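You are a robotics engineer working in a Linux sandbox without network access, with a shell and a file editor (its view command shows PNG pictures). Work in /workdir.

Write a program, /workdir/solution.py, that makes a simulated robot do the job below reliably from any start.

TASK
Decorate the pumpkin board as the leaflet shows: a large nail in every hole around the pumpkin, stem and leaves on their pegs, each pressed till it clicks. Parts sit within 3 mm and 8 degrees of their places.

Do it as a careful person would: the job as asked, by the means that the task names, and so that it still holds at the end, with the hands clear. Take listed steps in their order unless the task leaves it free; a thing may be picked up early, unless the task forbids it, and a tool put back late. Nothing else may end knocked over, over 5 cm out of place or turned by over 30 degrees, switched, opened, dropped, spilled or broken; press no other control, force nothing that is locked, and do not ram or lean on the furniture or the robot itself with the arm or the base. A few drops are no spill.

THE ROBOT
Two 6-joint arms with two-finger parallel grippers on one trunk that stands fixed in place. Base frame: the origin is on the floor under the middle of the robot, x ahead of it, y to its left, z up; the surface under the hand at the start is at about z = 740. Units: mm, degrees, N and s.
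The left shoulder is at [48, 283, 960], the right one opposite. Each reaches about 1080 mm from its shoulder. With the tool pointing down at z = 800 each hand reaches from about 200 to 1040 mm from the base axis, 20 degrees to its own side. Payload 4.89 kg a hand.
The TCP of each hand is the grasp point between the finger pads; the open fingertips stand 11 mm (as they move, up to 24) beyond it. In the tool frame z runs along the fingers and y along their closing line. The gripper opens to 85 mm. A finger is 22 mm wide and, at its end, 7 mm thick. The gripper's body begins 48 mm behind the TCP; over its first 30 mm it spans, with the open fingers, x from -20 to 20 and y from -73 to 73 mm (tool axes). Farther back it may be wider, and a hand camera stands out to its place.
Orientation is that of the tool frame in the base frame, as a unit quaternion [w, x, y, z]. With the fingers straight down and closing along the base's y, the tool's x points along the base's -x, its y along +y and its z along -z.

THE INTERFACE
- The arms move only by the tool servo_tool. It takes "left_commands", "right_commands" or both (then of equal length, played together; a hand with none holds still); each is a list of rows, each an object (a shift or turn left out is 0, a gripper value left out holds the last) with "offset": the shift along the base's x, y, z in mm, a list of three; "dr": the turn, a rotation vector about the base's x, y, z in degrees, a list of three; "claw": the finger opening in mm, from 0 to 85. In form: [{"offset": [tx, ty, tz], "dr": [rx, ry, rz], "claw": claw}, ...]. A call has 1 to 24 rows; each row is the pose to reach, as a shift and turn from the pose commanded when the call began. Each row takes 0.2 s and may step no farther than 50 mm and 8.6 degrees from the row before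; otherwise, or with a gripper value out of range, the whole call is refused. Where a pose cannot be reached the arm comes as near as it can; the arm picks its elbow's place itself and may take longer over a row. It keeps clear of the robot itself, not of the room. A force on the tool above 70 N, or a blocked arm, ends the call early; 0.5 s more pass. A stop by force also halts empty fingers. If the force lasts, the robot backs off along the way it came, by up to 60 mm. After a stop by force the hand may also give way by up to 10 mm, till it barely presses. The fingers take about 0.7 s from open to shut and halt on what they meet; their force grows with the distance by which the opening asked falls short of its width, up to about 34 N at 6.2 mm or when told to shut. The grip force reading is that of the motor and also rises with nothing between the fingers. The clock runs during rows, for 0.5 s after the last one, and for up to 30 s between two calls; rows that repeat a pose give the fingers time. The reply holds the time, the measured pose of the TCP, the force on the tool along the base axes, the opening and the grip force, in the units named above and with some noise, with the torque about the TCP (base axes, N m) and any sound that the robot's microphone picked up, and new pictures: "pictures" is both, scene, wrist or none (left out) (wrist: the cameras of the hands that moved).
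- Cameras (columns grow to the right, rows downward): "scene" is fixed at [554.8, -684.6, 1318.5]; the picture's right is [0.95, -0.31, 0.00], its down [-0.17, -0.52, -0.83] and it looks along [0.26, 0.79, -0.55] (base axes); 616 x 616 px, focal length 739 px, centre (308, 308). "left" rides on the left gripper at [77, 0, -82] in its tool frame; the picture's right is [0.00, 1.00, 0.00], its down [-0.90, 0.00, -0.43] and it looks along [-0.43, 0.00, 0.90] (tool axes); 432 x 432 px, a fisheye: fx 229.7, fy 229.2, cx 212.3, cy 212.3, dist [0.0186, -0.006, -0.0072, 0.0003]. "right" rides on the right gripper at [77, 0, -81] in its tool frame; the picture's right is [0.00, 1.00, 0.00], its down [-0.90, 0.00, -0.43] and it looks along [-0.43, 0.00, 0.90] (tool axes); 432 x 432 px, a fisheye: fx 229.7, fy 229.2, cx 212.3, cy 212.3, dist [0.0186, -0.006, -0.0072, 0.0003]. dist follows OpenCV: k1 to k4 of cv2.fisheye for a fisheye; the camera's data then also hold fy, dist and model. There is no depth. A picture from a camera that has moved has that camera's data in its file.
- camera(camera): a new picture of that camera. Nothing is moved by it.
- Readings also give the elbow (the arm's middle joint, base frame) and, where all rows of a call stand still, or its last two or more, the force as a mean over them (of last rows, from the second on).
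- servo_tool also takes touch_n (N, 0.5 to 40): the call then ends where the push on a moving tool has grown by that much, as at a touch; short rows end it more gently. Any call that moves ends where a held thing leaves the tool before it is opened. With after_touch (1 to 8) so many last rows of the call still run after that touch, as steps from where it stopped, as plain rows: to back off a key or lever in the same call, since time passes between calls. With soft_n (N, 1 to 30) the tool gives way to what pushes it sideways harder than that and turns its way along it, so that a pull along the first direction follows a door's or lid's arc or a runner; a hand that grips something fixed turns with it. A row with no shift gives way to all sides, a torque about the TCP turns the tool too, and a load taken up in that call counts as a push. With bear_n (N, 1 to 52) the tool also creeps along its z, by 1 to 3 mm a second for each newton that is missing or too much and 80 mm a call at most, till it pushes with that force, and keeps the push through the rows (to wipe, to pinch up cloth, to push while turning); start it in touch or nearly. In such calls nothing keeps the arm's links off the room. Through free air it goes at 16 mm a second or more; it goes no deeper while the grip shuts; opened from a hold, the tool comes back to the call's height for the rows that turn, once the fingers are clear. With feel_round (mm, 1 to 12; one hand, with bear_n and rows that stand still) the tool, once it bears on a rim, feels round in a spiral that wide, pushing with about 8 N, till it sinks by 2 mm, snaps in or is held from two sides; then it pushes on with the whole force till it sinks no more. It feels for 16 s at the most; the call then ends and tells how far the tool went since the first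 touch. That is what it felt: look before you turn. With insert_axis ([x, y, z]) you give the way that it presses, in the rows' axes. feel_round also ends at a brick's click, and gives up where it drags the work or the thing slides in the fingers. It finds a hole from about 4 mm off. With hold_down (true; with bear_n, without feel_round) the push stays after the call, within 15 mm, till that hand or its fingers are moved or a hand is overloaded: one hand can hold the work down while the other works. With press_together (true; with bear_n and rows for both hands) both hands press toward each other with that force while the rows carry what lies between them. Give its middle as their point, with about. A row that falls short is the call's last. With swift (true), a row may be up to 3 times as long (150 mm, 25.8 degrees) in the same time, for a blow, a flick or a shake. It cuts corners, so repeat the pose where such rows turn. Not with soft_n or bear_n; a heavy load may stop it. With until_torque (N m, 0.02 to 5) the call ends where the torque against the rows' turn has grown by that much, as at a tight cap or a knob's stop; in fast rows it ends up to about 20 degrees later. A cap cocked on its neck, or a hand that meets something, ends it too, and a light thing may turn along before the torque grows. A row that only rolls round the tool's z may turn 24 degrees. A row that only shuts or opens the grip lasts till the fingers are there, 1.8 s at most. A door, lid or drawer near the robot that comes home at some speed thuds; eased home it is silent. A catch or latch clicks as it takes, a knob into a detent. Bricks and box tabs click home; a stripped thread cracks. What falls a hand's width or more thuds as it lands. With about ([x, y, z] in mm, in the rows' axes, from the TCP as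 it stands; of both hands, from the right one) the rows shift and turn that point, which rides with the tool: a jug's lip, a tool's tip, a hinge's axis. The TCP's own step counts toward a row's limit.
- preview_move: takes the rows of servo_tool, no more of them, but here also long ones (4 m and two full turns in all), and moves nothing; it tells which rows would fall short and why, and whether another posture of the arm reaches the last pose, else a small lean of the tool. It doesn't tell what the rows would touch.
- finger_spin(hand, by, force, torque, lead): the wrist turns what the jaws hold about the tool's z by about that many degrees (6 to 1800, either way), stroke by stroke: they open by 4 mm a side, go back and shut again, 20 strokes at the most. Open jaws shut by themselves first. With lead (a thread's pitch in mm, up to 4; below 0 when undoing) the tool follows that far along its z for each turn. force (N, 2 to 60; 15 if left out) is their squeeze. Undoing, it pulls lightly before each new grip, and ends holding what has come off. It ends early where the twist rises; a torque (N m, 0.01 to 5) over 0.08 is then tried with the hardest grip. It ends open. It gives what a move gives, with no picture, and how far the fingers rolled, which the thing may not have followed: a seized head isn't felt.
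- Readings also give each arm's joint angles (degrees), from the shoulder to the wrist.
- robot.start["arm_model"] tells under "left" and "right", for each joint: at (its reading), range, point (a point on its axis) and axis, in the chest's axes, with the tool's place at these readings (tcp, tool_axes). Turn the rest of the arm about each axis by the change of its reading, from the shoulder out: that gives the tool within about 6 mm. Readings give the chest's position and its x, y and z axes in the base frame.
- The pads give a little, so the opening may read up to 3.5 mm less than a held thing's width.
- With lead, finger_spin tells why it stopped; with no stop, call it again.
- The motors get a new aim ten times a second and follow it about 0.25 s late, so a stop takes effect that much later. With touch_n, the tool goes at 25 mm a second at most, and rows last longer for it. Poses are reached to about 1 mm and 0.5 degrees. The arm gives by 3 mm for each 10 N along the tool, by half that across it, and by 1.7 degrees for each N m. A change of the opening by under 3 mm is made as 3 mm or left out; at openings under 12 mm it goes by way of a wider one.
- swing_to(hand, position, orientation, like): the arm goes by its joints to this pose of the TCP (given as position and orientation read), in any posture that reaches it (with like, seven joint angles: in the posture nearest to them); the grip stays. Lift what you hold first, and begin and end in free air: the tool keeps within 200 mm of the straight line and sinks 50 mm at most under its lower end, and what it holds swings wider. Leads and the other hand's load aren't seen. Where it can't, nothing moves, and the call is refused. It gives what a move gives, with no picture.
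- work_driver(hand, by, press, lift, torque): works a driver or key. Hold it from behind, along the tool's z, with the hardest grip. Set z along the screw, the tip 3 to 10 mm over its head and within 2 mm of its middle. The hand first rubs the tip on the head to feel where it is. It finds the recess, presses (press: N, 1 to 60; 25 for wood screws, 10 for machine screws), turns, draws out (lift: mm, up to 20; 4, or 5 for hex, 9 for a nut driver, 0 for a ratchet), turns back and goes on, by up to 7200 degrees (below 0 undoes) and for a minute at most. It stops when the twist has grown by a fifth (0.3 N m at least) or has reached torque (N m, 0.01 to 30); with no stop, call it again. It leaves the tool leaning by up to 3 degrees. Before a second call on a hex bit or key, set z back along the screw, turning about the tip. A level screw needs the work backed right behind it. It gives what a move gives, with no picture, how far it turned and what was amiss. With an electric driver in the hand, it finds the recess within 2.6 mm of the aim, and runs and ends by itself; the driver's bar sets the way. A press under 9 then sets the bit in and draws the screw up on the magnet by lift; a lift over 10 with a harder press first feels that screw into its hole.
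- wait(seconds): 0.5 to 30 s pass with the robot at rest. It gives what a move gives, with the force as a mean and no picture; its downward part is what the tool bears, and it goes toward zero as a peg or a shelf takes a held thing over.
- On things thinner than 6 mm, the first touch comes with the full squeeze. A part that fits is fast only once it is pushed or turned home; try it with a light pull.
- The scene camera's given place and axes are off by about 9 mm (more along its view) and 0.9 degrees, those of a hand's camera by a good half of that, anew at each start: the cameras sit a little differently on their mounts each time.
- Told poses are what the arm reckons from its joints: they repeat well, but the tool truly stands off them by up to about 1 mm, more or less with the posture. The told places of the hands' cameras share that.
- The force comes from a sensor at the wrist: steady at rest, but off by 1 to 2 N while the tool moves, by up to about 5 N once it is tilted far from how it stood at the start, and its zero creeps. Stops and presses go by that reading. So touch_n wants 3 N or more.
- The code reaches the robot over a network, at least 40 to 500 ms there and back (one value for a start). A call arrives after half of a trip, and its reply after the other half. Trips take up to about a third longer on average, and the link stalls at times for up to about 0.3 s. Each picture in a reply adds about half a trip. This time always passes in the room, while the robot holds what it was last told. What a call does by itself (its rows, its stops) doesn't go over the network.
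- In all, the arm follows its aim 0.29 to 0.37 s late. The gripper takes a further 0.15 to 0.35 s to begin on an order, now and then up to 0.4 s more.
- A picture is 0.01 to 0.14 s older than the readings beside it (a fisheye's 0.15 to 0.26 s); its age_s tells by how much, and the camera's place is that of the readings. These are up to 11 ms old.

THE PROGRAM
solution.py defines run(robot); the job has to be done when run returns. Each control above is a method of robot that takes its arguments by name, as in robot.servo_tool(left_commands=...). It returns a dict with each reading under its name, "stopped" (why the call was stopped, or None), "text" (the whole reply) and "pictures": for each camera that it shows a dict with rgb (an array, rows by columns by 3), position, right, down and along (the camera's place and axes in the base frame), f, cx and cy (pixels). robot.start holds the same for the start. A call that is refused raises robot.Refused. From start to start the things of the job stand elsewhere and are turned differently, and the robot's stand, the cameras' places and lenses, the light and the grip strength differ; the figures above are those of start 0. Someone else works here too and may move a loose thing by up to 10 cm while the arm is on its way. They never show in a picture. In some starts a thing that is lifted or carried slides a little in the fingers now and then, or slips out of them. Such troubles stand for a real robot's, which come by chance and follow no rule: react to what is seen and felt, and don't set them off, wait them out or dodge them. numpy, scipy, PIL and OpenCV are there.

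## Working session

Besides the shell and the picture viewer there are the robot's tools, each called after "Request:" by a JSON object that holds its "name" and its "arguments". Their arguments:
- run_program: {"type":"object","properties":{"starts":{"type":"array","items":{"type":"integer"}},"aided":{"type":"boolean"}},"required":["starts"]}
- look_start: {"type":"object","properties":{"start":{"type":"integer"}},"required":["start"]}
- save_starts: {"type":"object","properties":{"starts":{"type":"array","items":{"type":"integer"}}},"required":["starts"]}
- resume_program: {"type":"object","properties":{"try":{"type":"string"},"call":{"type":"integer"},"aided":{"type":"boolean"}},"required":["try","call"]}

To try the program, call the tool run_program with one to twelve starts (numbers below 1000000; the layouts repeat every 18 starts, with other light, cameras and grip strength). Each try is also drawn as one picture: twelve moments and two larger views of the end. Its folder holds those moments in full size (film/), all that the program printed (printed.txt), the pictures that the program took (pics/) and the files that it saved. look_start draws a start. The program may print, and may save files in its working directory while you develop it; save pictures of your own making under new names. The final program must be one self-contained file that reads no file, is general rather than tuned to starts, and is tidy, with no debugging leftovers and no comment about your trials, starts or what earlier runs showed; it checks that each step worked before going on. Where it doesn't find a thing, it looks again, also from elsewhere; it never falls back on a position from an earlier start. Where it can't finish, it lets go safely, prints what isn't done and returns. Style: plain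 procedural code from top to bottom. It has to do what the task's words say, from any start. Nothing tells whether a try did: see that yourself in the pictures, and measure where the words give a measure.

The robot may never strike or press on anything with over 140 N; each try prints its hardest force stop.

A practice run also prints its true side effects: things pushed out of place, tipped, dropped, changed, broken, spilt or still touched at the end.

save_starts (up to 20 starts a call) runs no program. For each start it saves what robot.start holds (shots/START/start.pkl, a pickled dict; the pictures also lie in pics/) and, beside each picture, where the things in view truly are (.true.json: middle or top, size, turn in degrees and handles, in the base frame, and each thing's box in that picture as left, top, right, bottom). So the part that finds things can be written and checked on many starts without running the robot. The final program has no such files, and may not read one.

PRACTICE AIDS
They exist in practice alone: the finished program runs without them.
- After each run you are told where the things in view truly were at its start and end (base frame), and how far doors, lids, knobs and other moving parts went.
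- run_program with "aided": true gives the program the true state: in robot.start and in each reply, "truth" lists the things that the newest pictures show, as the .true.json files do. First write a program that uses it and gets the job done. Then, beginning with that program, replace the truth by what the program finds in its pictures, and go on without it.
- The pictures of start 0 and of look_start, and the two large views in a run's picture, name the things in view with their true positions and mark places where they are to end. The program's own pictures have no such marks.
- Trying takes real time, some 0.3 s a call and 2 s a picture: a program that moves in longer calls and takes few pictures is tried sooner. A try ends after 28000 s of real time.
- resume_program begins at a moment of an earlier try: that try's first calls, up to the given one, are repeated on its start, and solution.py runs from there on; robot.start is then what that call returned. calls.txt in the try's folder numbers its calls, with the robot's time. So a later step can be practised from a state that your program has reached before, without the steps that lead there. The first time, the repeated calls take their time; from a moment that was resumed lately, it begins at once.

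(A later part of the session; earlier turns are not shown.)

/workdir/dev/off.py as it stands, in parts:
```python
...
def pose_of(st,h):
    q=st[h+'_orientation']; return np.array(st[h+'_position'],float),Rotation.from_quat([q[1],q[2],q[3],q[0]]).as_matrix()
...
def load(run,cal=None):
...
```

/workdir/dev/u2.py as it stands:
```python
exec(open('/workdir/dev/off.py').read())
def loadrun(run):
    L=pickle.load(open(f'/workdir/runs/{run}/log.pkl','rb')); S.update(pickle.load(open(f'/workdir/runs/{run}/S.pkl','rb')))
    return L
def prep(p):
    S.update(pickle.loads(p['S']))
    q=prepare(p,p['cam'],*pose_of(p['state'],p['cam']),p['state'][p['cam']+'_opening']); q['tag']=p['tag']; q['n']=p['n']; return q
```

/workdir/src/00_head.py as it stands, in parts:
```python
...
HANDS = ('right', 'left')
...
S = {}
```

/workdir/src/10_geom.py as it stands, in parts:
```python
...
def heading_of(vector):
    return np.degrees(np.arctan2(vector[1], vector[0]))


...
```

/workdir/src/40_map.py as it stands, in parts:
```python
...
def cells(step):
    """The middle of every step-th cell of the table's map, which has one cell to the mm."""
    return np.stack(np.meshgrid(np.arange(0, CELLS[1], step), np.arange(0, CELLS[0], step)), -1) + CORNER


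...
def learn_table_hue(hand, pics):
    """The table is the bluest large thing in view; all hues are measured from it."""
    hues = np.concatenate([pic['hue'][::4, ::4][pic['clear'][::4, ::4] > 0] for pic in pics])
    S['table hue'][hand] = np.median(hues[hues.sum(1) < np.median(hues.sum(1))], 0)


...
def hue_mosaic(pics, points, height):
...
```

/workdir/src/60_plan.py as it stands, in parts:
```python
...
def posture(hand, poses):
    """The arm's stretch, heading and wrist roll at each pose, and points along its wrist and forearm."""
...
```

Request:
{"name": "run_program", "arguments": {"starts": [0,1,3,4,5,6]}}

```text
start 0: the program ran to its end; ended at 2961 s after 1343 calls; force stops 0; side effects: none; picture: runs/014_start0/film.png
truly, at the start (base frame, mm): drilled pumpkin board middle [807.0, 22.0, 753.0], turned -91.0 degrees; large nail middle [819.0, 365.0, 743.0], turned 64.0 degrees; large nail middle [651.0, 198.0, 743.0], turned 64.0 degrees; large nail middle [925.0, 185.0, 743.0], turned -16.0 degrees; large nail middle [937.0, 288.0, 743.0], turned 3.0 degrees; large nail middle [727.0, 307.0, 743.0], turned -172.0 degrees; large nail middle [632.0, 242.0, 743.0], turned 82.0 degrees; large nail middle [619.0, 60.0, 743.0], turned 7.0 degrees; large nail middle [961.0, 108.0, 743.0], turned -99.0 degrees; large nail middle [903.0, -192.0, 743.0], turned 121.0 degrees; large nail middle [896.0, -147.0, 743.0], turned -105.0 degrees; large nail middle [697.0, -249.0, 743.0], turned 64.0 degrees; large nail middle [888.0, -239.0, 743.0], turned 19.0 degrees; large nail middle [570.0, -75.0, 743.0], turned 135.0 degrees; large nail middle [656.0, 38.0, 743.0], turned -25.0 degrees; large nail middle [578.0, 11.0, 743.0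], turned -18.0 degrees
truly, at the end (base frame, mm): drilled pumpkin board middle [806.0, 22.0, 753.0], turned -91.0 degrees; large nail middle [796.0, 119.0, 766.0], turned 63.0 degrees; large nail middle [826.0, -63.0, 766.0], turned 174.0 degrees; large nail middle [761.0, -71.0, 766.0], turned 164.0 degrees; large nail middle [712.0, 42.0, 766.0], turned 174.0 degrees; large nail middle [733.0, 102.0, 766.0], turned 145.0 degrees; large nail middle [717.0, -24.0, 766.0], turned -57.0 degrees; large nail middle [850.0, -38.0, 766.0], turned 174.0 degrees; large nail middle [963.0, 107.0, 743.0], turned -100.0 degrees; large nail middle [795.0, -76.0, 766.0], turned -176.0 degrees; large nail middle [852.0, 81.0, 766.0], turned 165.0 degrees; large nail middle [711.0, 8.0, 766.0], turned -145.0 degrees; large nail middle [732.0, -54.0, 766.0], turned -174.0 degrees; large nail middle [762.0, 118.0, 766.0], turned 155.0 degrees; large nail middle [859.0, -6.0, 766.0], turned 176.0 degrees; large nail middle [827.0, 103.0, 766.0], turned -116.0 degrees
Not done: nail 16
cpu 313 pics 367 surveys 5 trouble 8

start 1: the program ran to its end; ended at 2175 s after 1010 calls; force stops 0; side effects: none; picture: runs/014_start1/film.png
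truly, at the start (base frame, mm): drilled pumpkin board middle [634.0, 15.0, 753.0], turned 174.0 degrees; large nail middle [941.0, 336.0, 743.0], turned -32.0 degrees; large nail middle [911.0, 197.0, 743.0], turned 114.0 degrees; large nail middle [823.0, 136.0, 743.0], turned 66.0 degrees; large nail middle [721.0, 371.0, 743.0], turned -151.0 degrees; large nail middle [1001.0, 284.0, 743.0], turned -86.0 degrees; large nail middle [622.0, 292.0, 743.0], turned 78.0 degrees; large nail middle [819.0, -83.0, 743.0], turned -3.0 degrees; large nail middle [885.0, -117.0, 743.0], turned 127.0 degrees; large nail middle [897.0, -184.0, 743.0], turned -54.0 degrees; large nail middle [877.0, -257.0, 743.0], turned 119.0 degrees; large nail middle [666.0, -254.0, 743.0], turned 163.0 degrees; large nail middle [852.0, -34.0, 743.0], turned -92.0 degrees; large nail middle [650.0, -182.0, 743.0], turned 133.0 degrees; large nail middle [764.0, -266.0, 743.0], turned -73.0 degrees; curly stem middle [944.0, 105.0, 746.0], turned -95.0 degrees
truly, at the end (base frame, mm): drilled pumpkin board middle [633.0, 16.0, 753.0], turned 174.0 degrees; large nail middle [662.0, 107.0, 766.0], turned 115.0 degrees; large nail middle [693.0, 102.0, 766.0], turned 84.0 degrees; large nail middle [565.0, 97.0, 766.0], turned 144.0 degrees; large nail middle [547.0, 4.0, 766.0], turned 166.0 degrees; large nail middle [596.0, 109.0, 766.0], turned 115.0 degrees; large nail middle [600.0, -34.0, 766.0], turned 165.0 degrees; large nail middle [654.0, -41.0, 766.0], turned 135.0 degrees; large nail middle [545.0, 69.0, 766.0], turned 173.0 degrees; large nail middle [687.0, -35.0, 766.0], turned 134.0 degrees; large nail middle [720.0, 81.0, 766.0], turned -166.0 degrees; large nail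 middle [628.0, 111.0, 766.0], turned -115.0 degrees; large nail middle [733.0, 50.0, 766.0], turned -166.0 degrees; large nail middle [712.0, -13.0, 766.0], turned -145.0 degrees; large nail middle [569.0, -22.0, 766.0], turned 166.0 degrees; large nail middle [537.0, 36.0, 766.0], turned -132.0 degrees
Done: every part and nail has clicked home.
cpu 148 pics 247 surveys 2 trouble 3

start 3: the program ran to its end; ended at 4817 s after 1852 calls; force stops 0; side effects: none; picture: runs/014_start3/film.png
truly, at the start (base frame, mm): drilled pumpkin board middle [685.0, 28.0, 753.0], turned -179.0 degrees; large nail middle [747.0, 189.0, 743.0], turned 108.0 degrees; large nail middle [893.0, 57.0, 743.0], turned -9.0 degrees; large nail middle [695.0, 308.0, 743.0], turned 101.0 degrees; large nail middle [778.0, 337.0, 743.0], turned 149.0 degrees; large nail middle [862.0, -20.0, 743.0], turned -162.0 degrees; large nail middle [697.0, 190.0, 743.0], turned 107.0 degrees; large nail middle [873.0, -226.0, 743.0], turned -12.0 degrees; large nail middle [945.0, -142.0, 743.0], turned 69.0 degrees; large nail middle [913.0, -85.0, 743.0], turned -52.0 degrees; large nail middle [572.0, -143.0, 743.0], turned -5.0 degrees; large nail middle [892.0, -152.0, 743.0], turned 50.0 degrees; large nail middle [914.0, 1.0, 743.0], turned -92.0 degrees; large nail middle [710.0, -126.0, 743.0], turned -47.0 degrees; large nail middle [613.0, -197.0, 743.0], turned 176.0 degrees; curly stem middle [752.0, -254.0, 746.0], turned 90.0 degrees
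truly, at the end (base frame, mm): drilled pumpkin board middle [685.0, 28.0, 753.0], turned -179.0 degrees; large nail middle [679.0, 88.0, 761.0], turned -20.0 degrees; large nail middle [601.0, 6.0, 766.0], turned 104.0 degrees; large nail middle [669.0, 123.0, 766.0], turned 100.0 degrees; large nail middle [763.0, 104.0, 766.0], turned -159.0 degrees; large nail middle [658.0, -25.0, 766.0], turned 133.0 degrees; large nail middle [782.0, 41.0, 766.0], turned -117.0 degrees; large nail middle [697.0, 190.0, 743.0], turned 107.0 degrees; large nail middle [780.0, 74.0, 766.0], turned 176.0 degrees; large nail middle [734.0, 122.0, 766.0], turned -95.0 degrees; large nail middle [703.0, 123.0, 766.0], turned -127.0 degrees; large nail middle [608.0, 101.0, 766.0], turned -175.0 degrees; large nail middle [626.0, -17.0, 766.0], turned 164.0 degrees; large nail middle [637.0, 116.0, 766.0], turned -46.0 degrees; large nail middle [588.0, 37.0, 766.0], turned 176.0 degrees; large nail middle [745.0, -16.0, 766.0], turned 131.0 degrees
Not done: nail 14, nail 16
cpu 559 pics 470 surveys 3 trouble 22

start 4: the program ran to its end; ended at 1870 s after 874 calls; force stops 0; side effects: none; picture: runs/014_start4/film.png
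truly, at the start (base frame, mm): drilled pumpkin board middle [827.0, 16.0, 753.0], turned -93.0 degrees; large nail middle [513.0, 182.0, 743.0], turned -173.0 degrees; large nail middle [571.0, 65.0, 743.0], turned 162.0 degrees; large nail middle [654.0, 267.0, 743.0], turned 119.0 degrees; large nail middle [705.0, 305.0, 743.0], turned 121.0 degrees; large nail middle [889.0, 316.0, 743.0], turned 92.0 degrees; large nail middle [646.0, 123.0, 743.0], turned 107.0 degrees; large nail middle [782.0, 182.0, 743.0], turned -54.0 degrees; large nail middle [656.0, 73.0, 743.0], turned 79.0 degrees; large nail middle [556.0, 122.0, 743.0], turned -82.0 degrees; large nail middle [907.0, -276.0, 743.0], turned -56.0 degrees; large nail middle [604.0, -98.0, 743.0], turned 137.0 degrees; large nail middle [637.0, -229.0, 743.0], turned 61.0 degrees; large nail middle [660.0, -143.0, 743.0], turned -11.0 degrees; large nail middle [624.0, 14.0, 743.0], turned -120.0 degrees; large nail middle [725.0, -243.0, 743.0], turned 48.0 degrees
truly, at the end (base frame, mm): drilled pumpkin board middle [828.0, 16.0, 753.0], turned -93.0 degrees; large nail middle [851.0, 97.0, 766.0], turned -146.0 degrees; large nail middle [779.0, -74.0, 766.0], turned 136.0 degrees; large nail middle [738.0, 71.0, 766.0], turned 176.0 degrees; large nail middle [821.0, 114.0, 766.0], turned 111.0 degrees; large nail middle [757.0, 99.0, 766.0], turned 173.0 degrees; large nail middle [844.0, -69.0, 766.0], turned 150.0 degrees; large nail middle [883.0, 40.0, 766.0], turned 152.0 degrees; large nail middle [879.0, -14.0, 766.0], turned 174.0 degrees; large nail middle [734.0, 40.0, 766.0], turned -155.0 degrees; large nail middle [813.0, -80.0, 766.0], turned 164.0 degrees; large nail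 middle [788.0, 114.0, 766.0], turned 119.0 degrees; large nail middle [875.0, 74.0, 766.0], turned -76.0 degrees; large nail middle [869.0, -45.0, 766.0], turned 173.0 degrees; large nail middle [750.0, -57.0, 766.0], turned -145.0 degrees; large nail middle [732.0, 6.0, 766.0], turned -145.0 degrees
Done: every part and nail has clicked home.
cpu 132 pics 158 surveys 1 trouble 0

start 5: the program ran to its end; ended at 2682 s after 1287 calls; force stops 0; side effects: none; picture: runs/014_start5/film.png
truly, at the start (base frame, mm): drilled pumpkin board middle [772.0, 2.0, 753.0], turned 89.0 degrees; large nail middle [708.0, 169.0, 743.0], turned 108.0 degrees; large nail middle [656.0, 339.0, 743.0], turned -153.0 degrees; large nail middle [549.0, 186.0, 743.0], turned 153.0 degrees; large nail middle [635.0, 181.0, 743.0], turned 143.0 degrees; large nail middle [840.0, 319.0, 743.0], turned -97.0 degrees; large nail middle [624.0, -284.0, 743.0], turned -156.0 degrees; large nail middle [939.0, -70.0, 743.0], turned 61.0 degrees; large nail middle [952.0, -176.0, 743.0], turned -15.0 degrees; large nail middle [560.0, -92.0, 743.0], turned -100.0 degrees; large nail middle [954.0, -301.0, 743.0], turned 51.0 degrees; large nail middle [775.0, -243.0, 743.0], turned -154.0 degrees; large nail middle [596.0, -177.0, 743.0], turned -148.0 degrees; large nail middle [655.0, -194.0, 743.0], turned -94.0 degrees; curly stem middle [1021.0, -261.0, 746.0], turned 43.0 degrees; thick green leaf middle [766.0, 345.0, 746.0], turned 18.0 degrees
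truly, at the end (base frame, mm): drilled pumpkin board middle [763.0, 1.0, 753.0], turned 88.0 degrees; large nail middle [708.0, 169.0, 743.0], turned 108.0 degrees; large nail middle [809.0, 92.0, 766.0], turned 114.0 degrees; large nail middle [720.0, 62.0, 766.0], turned 139.0 degrees; large nail middle [716.0, -57.0, 766.0], turned -175.0 degrees; large nail middle [740.0, -80.0, 766.0], turned -144.0 degrees; large nail middle [744.0, 86.0, 766.0], turned 172.0 degrees; curly stem middle [1021.0, -261.0, 746.0], turned 43.0 degrees; thick green leaf middle [678.0, 58.0, 764.0], turned 87.0 degrees; thick yellow leaf middle [677.0, -64.0, 764.0], turned 89.0 degrees; curved rib middle [683.0, -481.0, 822.0], turned 90.0 degrees; green leaf pair middle [678.0, -350.0, 758.0], turned -90.0 degrees; curved rib middle [721.0, -481.0, 822.0], turned 90.0 degrees; leaf rest middle [710.0, -350.0, 748.0], turned -90.0 degrees; curved rib middle [759.0, -481.0, 822.0], turned 90.0 degrees; red leaf pair middle [742.0, -350.0, 758.0], turned -90.0 degrees
Not done: stem, nail 16
cpu 343 pics 412 surveys 5 trouble 0

start 6: the program ran to its end; ended at 3069 s after 1358 calls; force stops 0; side effects: none; picture: runs/014_start6/film.png
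truly, at the start (base frame, mm): drilled pumpkin board middle [810.0, 75.0, 753.0], turned -90.0 degrees; large nail middle [706.0, 414.0, 743.0], turned 163.0 degrees; large nail middle [850.0, 421.0, 743.0], turned -50.0 degrees; large nail middle [829.0, 346.0, 743.0], turned 104.0 degrees; large nail middle [642.0, 182.0, 743.0], turned 27.0 degrees; large nail middle [661.0, 357.0, 743.0], turned 34.0 degrees; large nail middle [578.0, 30.0, 743.0], turned -126.0 degrees; large nail middle [966.0, 96.0, 743.0], turned 7.0 degrees; large nail middle [903.0, -105.0, 743.0], turned -6.0 degrees; large nail middle [790.0, -212.0, 743.0], turned -49.0 degrees; large nail middle [616.0, 116.0, 743.0], turned 115.0 degrees; large nail middle [592.0, -75.0, 743.0], turned 70.0 degrees; large nail middle [647.0, -131.0, 743.0], turned 52.0 degrees; large nail middle [641.0, 23.0, 743.0], turned 93.0 degrees; large nail middle [632.0, -37.0, 743.0], turned -127.0 degrees; curly stem middle [981.0, -225.0, 746.0], turned 154.0 degrees
truly, at the end (base frame, mm): drilled pumpkin board middle [810.0, 75.0, 753.0], turned -90.0 degrees; large nail middle [830.0, 157.0, 766.0], turned -146.0 degrees; large nail middle [799.0, 172.0, 766.0], turned 125.0 degrees; large nail middle [715.0, 60.0, 766.0], turned 145.0 degrees; large nail middle [855.0, 134.0, 766.0], turned -165.0 degrees; large nail middle [800.0, -23.0, 766.0], turned 176.0 degrees; large nail middle [765.0, 170.0, 766.0], turned 155.0 degrees; large nail middle [721.0, 28.0, 766.0], turned 145.0 degrees; large nail middle [863.0, 47.0, 766.0], turned 145.0 degrees; large nail middle [766.0, -18.0, 766.0], turned 144.0 degrees; large nail middle [735.0, 154.0, 766.0], turned 156.0 degrees; large nail middle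 [831.0, -10.0, 766.0], turned 173.0 degrees; large nail middle [717.0, 125.0, 766.0], turned -176.0 degrees; large nail middle [716.0, 94.0, 766.0], turned 173.0 degrees; large nail middle [854.0, 15.0, 766.0], turned 175.0 degrees; large nail middle [736.0, -2.0, 766.0], turned 175.0 degrees
Not done: stem
cpu 372 pics 441 surveys 5 trouble 0
```

```bash
cd /workdir; for s in 0 1 3 5 6; do echo "=== $s"; grep -E "TROUBLE|TEXT|no plan|search|cannot|no way|press|on peg" runs/014_start$s/notes.txt | grep -v "heard: snap" | cut -c1-190 | awk '{k=$3 $4 $5 $6 $7; c[k]++; if(c[k]<=3) print}' | head -28; done
```

```text
=== 0
119 t261 TEXT stopped in row 8 (right hand): the held thing left the tool; the commanded pose is now the measured one
119 t261 TROUBLE RuntimeError('the right hand was stopped on its way') 
119 t261 search [ 827.9 -282.6]
129 t272 no plan [ 839.89 -303.41   32.07] 0.90
308 t651 on peg [ 0.21  0.47 -1.52]
311 t660 press touch True [-0.71 -0.96  3.07] 0.80
312 t662 press [-0.61 -0.86  2.97] [-1.5, -1.7, 4.0] False
313 t664 press [-0.61 -1.36  2.57] [-2.3, -1.5, 8.3] False
314 t666 press [-0.11 -0.86  2.17] [-3.2, -2.3, 11.6] False
315 t668 press [ 0.09 -0.86  2.07] [-3.7, -1.2, 14.8] False
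316 t669 press [ 0.09 -0.66  1.77] [-4.2, -1.6, 19.2] True
634 t1401 TEXT stopped in row 22 (right hand): the held thing left the tool; the commanded pose is now the measured one
634 t1401 TROUBLE RuntimeError('the right hand was stopped on its way') 
634 t1401 search [613.4  57.3]
795 t1745 TEXT stopped in row 18 (left hand): the held thing left the tool; the commanded pose is now the measured one
795 t1745 TROUBLE RuntimeError('the left hand was stopped on its way') 
795 t1745 search [592.5 100.6]
964 t2117 TEXT stopped in row 8 (left hand): the held thing left the tool; the commanded pose is now the measured one
964 t2117 TROUBLE RuntimeError('the left hand was stopped on its way') 
964 t2117 search [821.2 362.9]
988 t2175 TEXT stopped in row 18 (left hand): the held thing left the tool; the commanded pose is now the measured one
988 t2175 TROUBLE RuntimeError('the left hand was stopped on its way') 
988 t2175 search [577.4 178.4]
1041 t2279 search [763.26 166.32]
1051 t2292 no plan [1007.87 -182.38  352.15] 0.46
1055 t2310 no plan [1007.87 -182.38  352.15] 0.46
1060 t2322 search [697.07 197.74]
1070 t2334 no plan [1007.87 -182.38  352.15] 0.46
=== 1
83 t164 TEXT the left forearm leant on something, up to 27 N
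85 t168 TEXT the left forearm leant on something, up to 18 N
89 t174 TEXT the left forearm leant on something, up to 38 N stops so far: 1 stopped in row 8 (left hand): the arm was blocked (forearm on something outside); the commanded pose is now the m
89 t174 TROUBLE RuntimeError('the left hand was stopped on its way') 
90 t178 TEXT stops so far: 1
91 t181 TEXT stops so far: 1
93 t184 TEXT stops so far: 1
295 t585 on peg [-0.13  0.51  2.8 ]
298 t595 press touch True [ 0.47 -0.28  1.78] 1.30
299 t597 press [ 0.47 -0.38  1.58] [-0.3, 0.4, 5.1] False
300 t599 press [ 0.27 -0.48  0.28] [-2.0, 1.5, 9.1] True
463 t962 TROUBLE RuntimeError('the right hand was stopped on its way') 
463 t962 search [ 609.9 -227.7]
516 t1071 cannot grip
546 t1140 no way to grip
711 t1518 no way to grip
761 t1630 TROUBLE RuntimeError('the right hand was stopped on its way') 
761 t1630 search [ 881.9 -120.9]
848 t1812 no plan [ 734.81 -126.32  181.35] 0.33
887 t1899 no plan [ 734.81 -126.32  181.35] 0.33
892 t1910 search [ 636.61 -205.1 ]
925 t1982 no plan [ 734.81 -126.32  181.35] 0.33
965 t2070 no plan [637.56 -74.98 344.31] 0.38
987 t2122 no plan [637.56 -74.98 344.31] 0.38
=== 3
138 t348 on peg [ 0.5  -0.   -2.26]
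141 t359 press touch True [0.26 0.3  1.57] 1.00
142 t361 press [0.36 0.4  1.57] [-0.9, 0.0, 4.8] False
143 t364 press [0.36 0.4  1.47] [-3.0, -0.8, 10.7] False
144 t366 press [0.36 0.4  1.37] [-3.9, -1.6, 15.3] False
145 t368 press [0.36 0.4  1.27] [-6.0, -2.4, 21.5] False
146 t370 press [0.16 0.4  0.47] [-6.6, -2.4, 24.2] True
236 t595 cannot grip
741 t1869 no plan [747.63 188.49  -3.11] 0.62
746 t1882 no plan [747.63 188.49  -3.11] 0.62
751 t1895 no plan [747.63 188.49  -3.11] 0.62
756 t1906 cannot grip
772 t1944 cannot grip
785 t1976 no plan [697.22 190.27 174.28] 0.51
789 t1990 no plan [697.22 190.27 174.28] 0.51
793 t2000 no plan [697.22 190.27 174.28] 0.51
942 t2362 no plan [696.45 190.17 173.65] 0.39
946 t2373 no plan [696.45 190.17 173.65] 0.39
946 t2373 no plan [749.5  188.09 355.09] 0.51
946 t2373 no plan [768.46 -38.92 148.39] 0.43
946 t2373 no plan [640.67 -36.65 182.68] 0.42
946 t2373 no plan [1137.23 -212.42  329.83] 0.35
950 t2389 no plan [696.45 190.17 173.65] 0.39
950 t2389 no plan [749.5  188.09 355.09] 0.51
950 t2389 no plan [768.46 -38.92 148.39] 0.43
950 t2389 no plan [640.67 -36.65 182.68] 0.42
950 t2389 no plan [1137.23 -212.42  329.83] 0.35
955 t2408 no plan [749.5  188.09 355.09] 0.51
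=== 5
106 t200 no plan [1036.84 -264.9    43.01] 0.85
239 t453 no plan [1037.05 -264.78   42.88] 0.85
372 t706 no plan [1036.67 -264.72   42.62] 0.87
505 t958 no plan [1036.94 -264.79   43.53] 0.89
638 t1212 no plan [1037.24 -265.25   42.07] 0.86
1254 t2605 no plan [1048.41 -243.44  324.51] 0.25
1258 t2614 no plan [1048.41 -243.44  324.51] 0.25
1262 t2619 no plan [1048.41 -243.44  324.51] 0.25
1266 t2626 cannot grip
1271 t2638 cannot grip
=== 6
106 t216 no plan [ 980.37 -208.04  153.18] 0.95
237 t489 no plan [ 980.41 -208.02  154.14] 0.92
370 t764 no plan [ 980.51 -208.13  153.58] 0.93
503 t1038 no plan [ 980.04 -208.19  154.3 ] 0.95
634 t1312 no plan [ 980.25 -208.25  154.29] 0.92
1224 t2745 cannot grip
1244 t2796 search [580. 140.]
1254 t2808 search [911.74 165.48]
1275 t2868 cannot grip
1294 t2914 no plan [823.3  259.01 154.26] 0.41
1294 t2914 no plan [904.42  53.42 146.22] 0.39
1294 t2914 no plan [910.49 167.11 289.67] 0.59
1298 t2924 no plan [823.3  259.01 154.26] 0.41
1298 t2924 no plan [904.42  53.42 146.22] 0.39
1298 t2924 no plan [910.49 167.11 289.67] 0.59
1302 t2933 no plan [823.3  259.01 154.26] 0.41
1302 t2933 no plan [904.42  53.42 146.22] 0.39
1302 t2933 no plan [910.49 167.11 289.67] 0.59
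1317 t2964 cannot grip
```

```bash
cd /workdir; for s in 0 1 3 4 5 6; do echo "=== $s"; grep -E " probe | wiggled | touch " runs/014_start$s/notes.txt | awk '{ if($3=="probe") printf "%s%s:%s ", $4,$5,$6; else printf "[%s %s %s] ", $3,$4,$5 }'; echo; grep -A1 "take .* faces" runs/014_start$s/notes.txt | cut -c1-150 | grep -v "^--" | head -20; done
```

```text
=== 0
[touch 8.78 [-0.04] [wiggled 0.80 4.48] [press touch True] [touch 5.50 [-0.46] [touch 8.30 [-0.03] [wiggled 0.80 6.70] (0,0):4.50 (0,0):0.10 (1.8,0):0.00 (-1.8,0):3.30 (0,0):4.50 (0,0):0.00 (1.8,0):0.00 (-1.8,0):4.50 (0,0):4.50 (0,0):4.50 (0,0):2.30 (0,0):0.00 (1.8,0):0.10 (-1.8,0):4.50 (0,0):-0.10 (1.8,0):-0.20 (-1.8,0):0.00 (0.9,1.6):0.00 (-0.9,-1.6):0.10 (0.9,-1.6):0.00 (-0.9,1.6):0.50 (3.6,0):0.20 (-3.6,0):-0.10 (0,0):4.50 (0,0):4.50 (0,0):0.10 (1.8,0):0.10 (-1.8,0):4.50 (0,0):4.50 (0,0):4.50 (0,0):4.50 (0,0):4.50 
501 t1090 take right faces -10 270 [ 0.    0.   26.18] touched True -0.11 [-0.2  -0.72 -0.91]
503 t1093 width 2.00 27.80
=== 1
[touch 5.50 [-0.35] [touch 7.98 [-0.23] [wiggled 0.80 3.68] [touch 7.20 [-0.14] [press touch True] (0,0):4.50 (0,0):4.50 (0,0):4.50 (0,0):4.50 (0,0):4.50 (0,0):4.50 (0,0):4.50 (0,0):4.50 (0,0):4.50 (0,0):4.50 (0,0):4.50 (0,0):4.50 (0,0):4.50 (0,0):3.20 (0,0):4.50 (0,0):2.40 
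=== 3
[touch 8.38 [] [wiggled 0.80 7.98] [wiggled 1.40 7.18] [press touch True] [touch 8.47 [0.18] [wiggled 0.80 7.17] [touch 7.30 [0.87] (0,0):2.90 (0,0):4.50 (0,0):4.50 (0,0):4.50 (0,0):4.50 (0,0):4.50 (0,0):4.50 (0,0):3.00 (0,0):4.50 (0,0):4.50 (0,0):-0.10 (1.8,0):2.50 (0,0):0.00 (1.8,0):2.50 (0,0):0.00 (1.8,0):0.00 (-1.8,0):-0.20 (0.9,1.6):4.50 (0,0):0.30 (1.8,0):-0.10 (-1.8,0):0.00 (0.9,1.6):4.50 
1044 t2684 take left faces 30 100 [ 0.    0.   26.18] touched True 0.54 [-0.06 -0.72 -0.26]
1046 t2688 width 0.00 26.40
1154 t3048 take left faces 10 90 [ 5.    0.   26.18] touched True 0.10 [ 0.25 -1.04 -0.7 ]
1156 t3051 width 1.90 27.00
1360 t3582 take left faces 20 90 [ 8.    0.   26.18] touched True 0.75 [-0.21 -1.18 -0.05]
1362 t3586 width 1.90 25.80
=== 4
[touch 7.97 [-0.35] [wiggled 0.80 3.67] [press touch True] [touch 5.50 [0.06] [touch 8.38 [] [wiggled 0.80 4.08] (0,0):0.10 (1.8,0):0.20 (-1.8,0):0.20 (0.9,1.6):3.30 (0,0):-0.10 (1.8,0):-0.20 (-1.8,0):-0.10 (0.9,1.6):4.50 (0,0):4.50 (0,0):4.50 (0,0):4.50 (0,0):0.20 (1.8,0):3.30 (0,0):4.50 (0,0):0.30 (1.8,0):0.10 (-1.8,0):0.10 (0.9,1.6):4.50 (0,0):2.70 (0,0):0.10 (1.8,0):0.20 (-1.8,0):0.20 (0.9,1.6):4.50 (0,0):-0.40 (1.8,0):-0.30 (-1.8,0):-0.40 (0.9,1.6):2.50 (0,0):-0.30 (1.8,0):-0.20 (-1.8,0):0.00 (0.9,1.6):0.00 (-0.9,-1.6):0.30 (0.9,-1.6):0.10 (-0.9,1.6):2.40 (0,0):2.30 (0,0):-0.10 (1.8,0):2.50 (0,0):0.00 (1.8,0):0.20 (-1.8,0):0.00 (0.9,1.6):3.10 (0,0):0.00 (1.8,0):-0.10 (-1.8,0):0.00 (0.9,1.6):3.20 
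831 t1776 take left faces 0 90 [-8.    0.   26.18] touched False -1.50 [ 0.05 -1.25 -1.33]
833 t1779 width 1.90 24.50
=== 5
[touch 8.00 [] [wiggled 0.80 3.70] [touch 5.50 [-0.28] (0,0):3.50 (0,0):0.50 (1.8,0):0.20 (-1.8,0):2.00 (0,0):0.10 (1.8,0):0.00 (-1.8,0):-0.30 (0.9,1.6):2.00 (0,0):4.50 (0,0):4.50 (0,0):4.50 (0,0):4.50 (0,0):2.70 (0,0):2.50 (0,0):4.50 (0,0):0.00 (1.8,0):0.10 (-1.8,0):0.10 (0.9,1.6):3.10 (0,0):0.00 (1.8,0):0.10 (-1.8,0):0.00 (0.9,1.6):4.50 (0,0):4.50 (0,0):4.50 (0,0):4.50 
900 t1831 take right faces 10 270 [ 0.    0.   26.18] touched True 0.54 [-0.32 -0.05 -0.26]
902 t1834 width 2.00 23.80
=== 6
[touch 8.30 [0.33] [wiggled 0.80 4.00] [touch 8.11 [-0.04] [wiggled 0.80 4.91] (0,0):4.50 (0,0):4.50 (0,0):4.50 (0,0):4.50 (0,0):4.50 (0,0):4.50 (0,0):3.10 (0,0):4.50 (0,0):2.90 (0,0):4.50 (0,0):3.00 (0,0):3.40 (0,0):4.50 (0,0):2.90 (0,0):0.10 (1.8,0):2.10 (0,0):4.50 
690 t1481 take left faces -20 270 [ 0.    0.   26.18] touched False -1.50 [ 0.04  0.82 -1.04]
692 t1484 width 1.90 26.00
816 t1775 take left faces -30 270 [ 0.    0.   26.18] touched False -1.50 [-0.16  0.59 -1.31]
818 t1778 width 1.90 25.70
1232 t2768 take left faces 10 270 [-11.     0.    26.18] touched False -1.50 [-0.34 -0.55 -1.83]
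1234 t2771 width 0.00 26.20
1324 t2982 take left faces 10 90 [11.    0.   26.18] touched False -1.50 [-0.28  0.04 -1.31]
1326 t2985 width 1.90 25.70
```

```bash
cd /workdir; ls -l --time-style=full-iso runs/014_start*/notes.txt runs/014_start*/film.png runs/014_start*/solution.py | awk '{print $7,$9}'; echo; sed -n 1,8p runs/014_start1/notes.txt | cut -c1-400; sed -n 80,92p runs/014_start1/calls.txt | cut -c1-200; grep -n -B4 -A3 "^463\|^761" runs/014_start1/notes.txt | grep -v "stops so far" | cut -c1-260
```

```text
00:00:00.000000000 runs/014_start0/film.png
04:37:11.012934509 runs/014_start0/notes.txt
03:59:36.136913880 runs/014_start0/solution.py
00:00:00.000000000 runs/014_start1/film.png
04:25:28.960216624 runs/014_start1/notes.txt
03:59:25.777486627 runs/014_start1/solution.py
00:00:00.000000000 runs/014_start3/film.png
04:58:04.658743996 runs/014_start3/notes.txt
03:59:38.172723359 runs/014_start3/solution.py
00:00:00.000000000 runs/014_start4/film.png
04:23:31.797764008 runs/014_start4/notes.txt
03:59:25.704891282 runs/014_start4/solution.py
00:00:00.000000000 runs/014_start5/film.png
04:34:39.286997022 runs/014_start5/notes.txt
03:59:26.178431174 runs/014_start5/solution.py
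00:00:00.000000000 runs/014_start6/film.png
04:38:37.468085036 runs/014_start6/notes.txt
03:59:25.701694192 runs/014_start6/solution.py

83 t164 TEXT the left forearm leant on something, up to 27 N
85 t168 TEXT the left forearm leant on something, up to 18 N
89 t174 TEXT the left forearm leant on something, up to 38 N stops so far: 1 stopped in row 8 (left hand): the arm was blocked (forearm on something outside); the commanded pose is now the measured one
89 t174 TROUBLE RuntimeError('the left hand was stopped on its way') 
90 t178 TEXT stops so far: 1
91 t181 TEXT stops so far: 1
93 t184 TEXT stops so far: 1
95 t186 TEXT stops so far: 1
80 155.6 s camera
81 158.5 s servo_tool
82 158.8 s camera
83 164.4 s servo_tool
84 164.7 s camera
85 167.6 s servo_tool
86 167.9 s camera
87 170.9 s servo_tool
88 171.2 s camera
89 174.4 s servo_tool
90 178.3 s servo_tool
91 180.8 s servo_tool
92 181.1 s camera
360-461 t955 width 3.10 24.80
363:463 t962 TROUBLE RuntimeError('the right hand was stopped on its way') 
364:463 t962 search [ 609.9 -227.7]
--
704-758 t1624 take right shank 10 180 [-1.5   0.   22.69] touched True 0.51 [-0.28  0.23  0.15]
707-760 t1627 width 2.70 24.50
709:761 t1630 TROUBLE RuntimeError('the right hand was stopped on its way') 
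710:761 t1630 search [ 881.9 -120.9]
```

View /workdir/runs/014_start1/film.png

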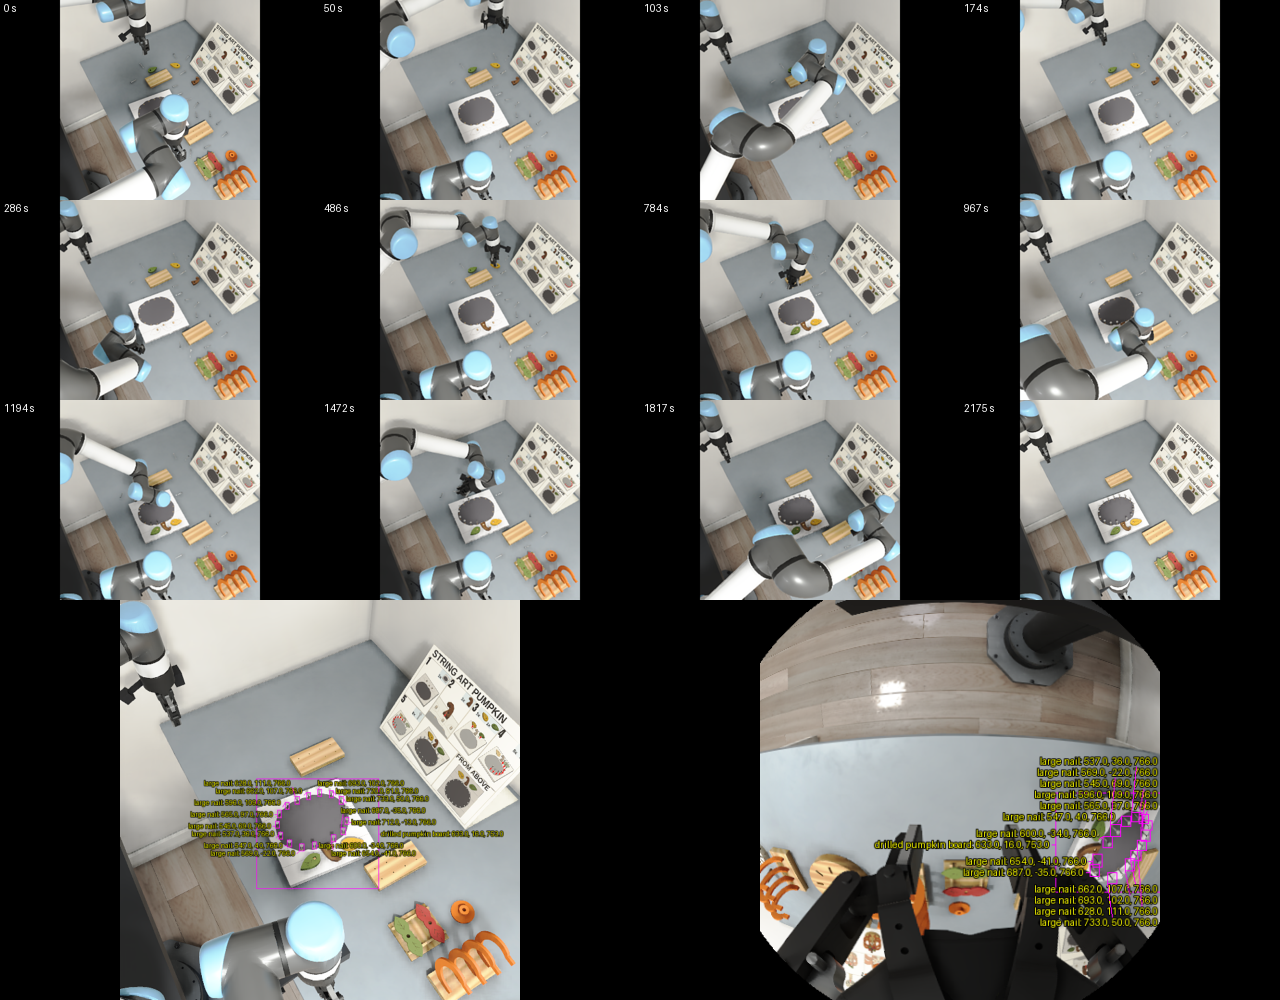

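```bash
cd /workdir; grep -l "leant" runs/01[34]*/notes.txt; grep -h "leant" runs/01[34]*/notes.txt | cut -c1-120; cat > dev/u5.py <<'E'
exec(open('/workdir/dev/u2.py').read())
L=loadrun('014_start1')
print(S['extent'])
for p in L:
    if 60<p['n']<92 and p['cam']=='left':
        st=p['state']; pos,ax=pose_of(st,'left'); yaw=heading_of(ax[:2,1])-90; tilt=np.degrees(np.arctan2(ax[2,0],-ax[2,2]))
        sp,h,r,pts=posture('left',np.r_[pos,yaw,tilt][None])
        print(p['n'],pos,round(yaw),st['left_elbow'],st['left_joint angles'],'model elbow',pts[0,-1],'maxy',pts[0,:,1].max().round())
for s in (0,1,3,4,5,6):
    L=loadrun(f'014_start{s}'); print(s,S['extent'],max(p['state']['left_elbow'][1] for p in L),min(p['state']['right_elbow'][1] for p in L))
for s in range(18):
    m=pickle.load(open(f'dev/map{s}.pkl','rb')); print(s,m['extent'] if isinstance(m,dict) else type(m))
E
python3 dev/u5.py; ls shots shots/1 runs/014_start1/film
```

```text
runs/014_start1/notes.txt
83 t164 TEXT the left forearm leant on something, up to 27 N
85 t168 TEXT the left forearm leant on something, up to 18 N
89 t174 TEXT the left forearm leant on something, up to 38 N stops so far: 1 stopped in row 8 (left hand): the arm was b
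(array([ 386., -787.]), array([1200.,  604.]))
71 [642.3  16.8 929.8] 0 [268.9, 319.9, 1316.1] [23.8, 33.0, 0.0, 78.6, 111.5, 90.1, 23.9] model elbow [ 271.45  326.76 1316.68] maxy 327.0
73 [652.2  16.4 844.7] 0 [304.0, 306.0, 1288.8] [23.5, 39.2, 0.0, 81.9, 121.0, 90.1, 23.6] model elbow [ 306.17  312.97 1289.5 ] maxy 313.0
75 [592.6  16.6 860.3] 70 [270.9, 269.1, 1296.9] [34.1, 37.6, 0.0, 84.1, 115.1, 114.1, 105.5] model elbow [ 274.43  274.64 1296.92] maxy 275.0
77 [612.4  77.  860.3] -240 [247.0, 354.2, 1335.9] [17.4, 27.8, 0.0, 101.7, 136.7, 83.4, 137.9] model elbow [ 249.09  360.57 1335.95] maxy 361.0
80 [632.3 -23.2 860. ] -70 [279.9, 323.7, 1310.9] [22.0, 34.3, 0.0, 94.8, 143.0, 75.0, -46.3] model elbow [ 282.32  330.08 1310.87] maxy 330.0
82 [602.2  -3.5 860.6] -110 [276.0, 277.1, 1297.0] [31.9, 37.5, 0.0, 82.8, 117.2, 104.7, -77.8] model elbow [ 279.33  283.33 1297.4 ] maxy 283.0
84 [600.3 474.3 885.6] 0 [172.1, 454.0, 1369.2] [-20.2, 16.0, 0.0, 112.1, 128.1, 89.8, -20.2] model elbow [ 169.33  459.92 1368.75] maxy 566.0
86 [599.9 335.6 884.3] 0 [180.0, 424.0, 1367.9] [-5.4, 16.4, 0.0, 111.6, 128.1, 89.8, -5.4] model elbow [ 179.88  431.15 1367.59] maxy 460.0
88 [760.  336.1 884.7] 0 [304.0, 430.8, 1308.0] [-4.2, 35.0, 0.0, 82.6, 117.7, 89.8, -4.2] model elbow [ 303.43  437.56 1307.93] maxy 463.0
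0 (array([ 380., -787.]), array([1286.,  602.])) 471.9 -526.1
1 (array([ 386., -787.]), array([1200.,  604.])) 454.0 -525.9
3 (array([ 370., -787.]), array([1200.,  604.])) 466.8 -525.9
4 (array([ 384., -787.]), array([1198.,  600.])) 456.1 -526.0
5 (array([ 396., -787.]), array([1198.,  602.])) 488.0 -526.0
6 (array([ 392., -787.]), array([1200.,  650.])) 532.0 -526.1
0 (array([ 382., -627.]), array([1196.,  600.]))
1 (array([ 386., -627.]), array([1204.,  602.]))
2 (array([ 392., -627.]), array([1198.,  600.]))
3 (array([ 390., -627.]), array([1204.,  604.]))
4 (array([ 392., -627.]), array([1206.,  600.]))
5 (array([ 390., -627.]), array([1204.,  600.]))
6 (array([ 396., -627.]), array([1198.,  650.]))
7 (array([ 400., -627.]), array([1190.,  602.]))
8 (array([ 386., -627.]), array([1198.,  602.]))
9 (array([ 386., -627.]), array([1200.,  600.]))
10 (array([ 384., -627.]), array([1200.,  602.]))
11 (array([ 394., -627.]), array([1198.,  600.]))
12 (array([ 384., -627.]), array([1202.,  602.]))
13 (array([ 384., -627.]), array([1200.,  604.]))
14 (array([ 388., -627.]), array([1198.,  602.]))
15 (array([ 389., -627.]), array([1200.,  600.]))
16 (array([ 386., -627.]), array([1198.,  704.]))
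17 (array([ 390., -627.]), array([1200.,  600.]))
runs/014_start1/film:
00_0s.png
01_50s.png
02_103s.png
03_174s.png
04_286s.png
05_486s.png
06_784s.png
07_967s.png
08_1194s.png
09_1472s.png
10_1817s.png
11_2175s.png

shots:
0
1
10
11
12
13
14
15
16
17
2
3
4
5
6
7
8
9

shots/1:
pics
start.pkl
```

```bash
cd /workdir; cat > dev/u6.py <<'E'
exec(open('/workdir/dev/u2.py').read())
ims=[]
for s in (1,4,0):
    L=loadrun(f'014_start{s}')
    S['mount']={h:np.zeros(6) for h in HANDS}; S['table']={h:740.0 for h in HANDS}
    pics=[prep(p) for p in L[:13]]
    for h in HANDS: learn_table_hue(h,[p for p in pics if p['hand']==h])
    hue,seen=hue_mosaic(pics,cells(2),0)
    v=cv2.GaussianBlur(hue.sum(-1),(0,0),1)
    im=cv2.applyColorMap(np.clip((v+0.1)/0.4*255,0,255).astype(np.uint8),cv2.COLORMAP_JET)[:,:,::-1].copy()
    im[~seen]=0
    ims.append(im)
    if s==1: raw=[pics[8]['rgb'],pics[11]['rgb'],pics[12]['rgb']]
top=[cv2.resize(r,(500,500)) for r in raw]
out=np.vstack([np.hstack(top),np.hstack(ims)])
cv2.imwrite('v/a.png',np.clip(out,0,255).astype(np.uint8)[:,:,::-1])
E
python3 dev/u6.py
```

```text
(no output)
```

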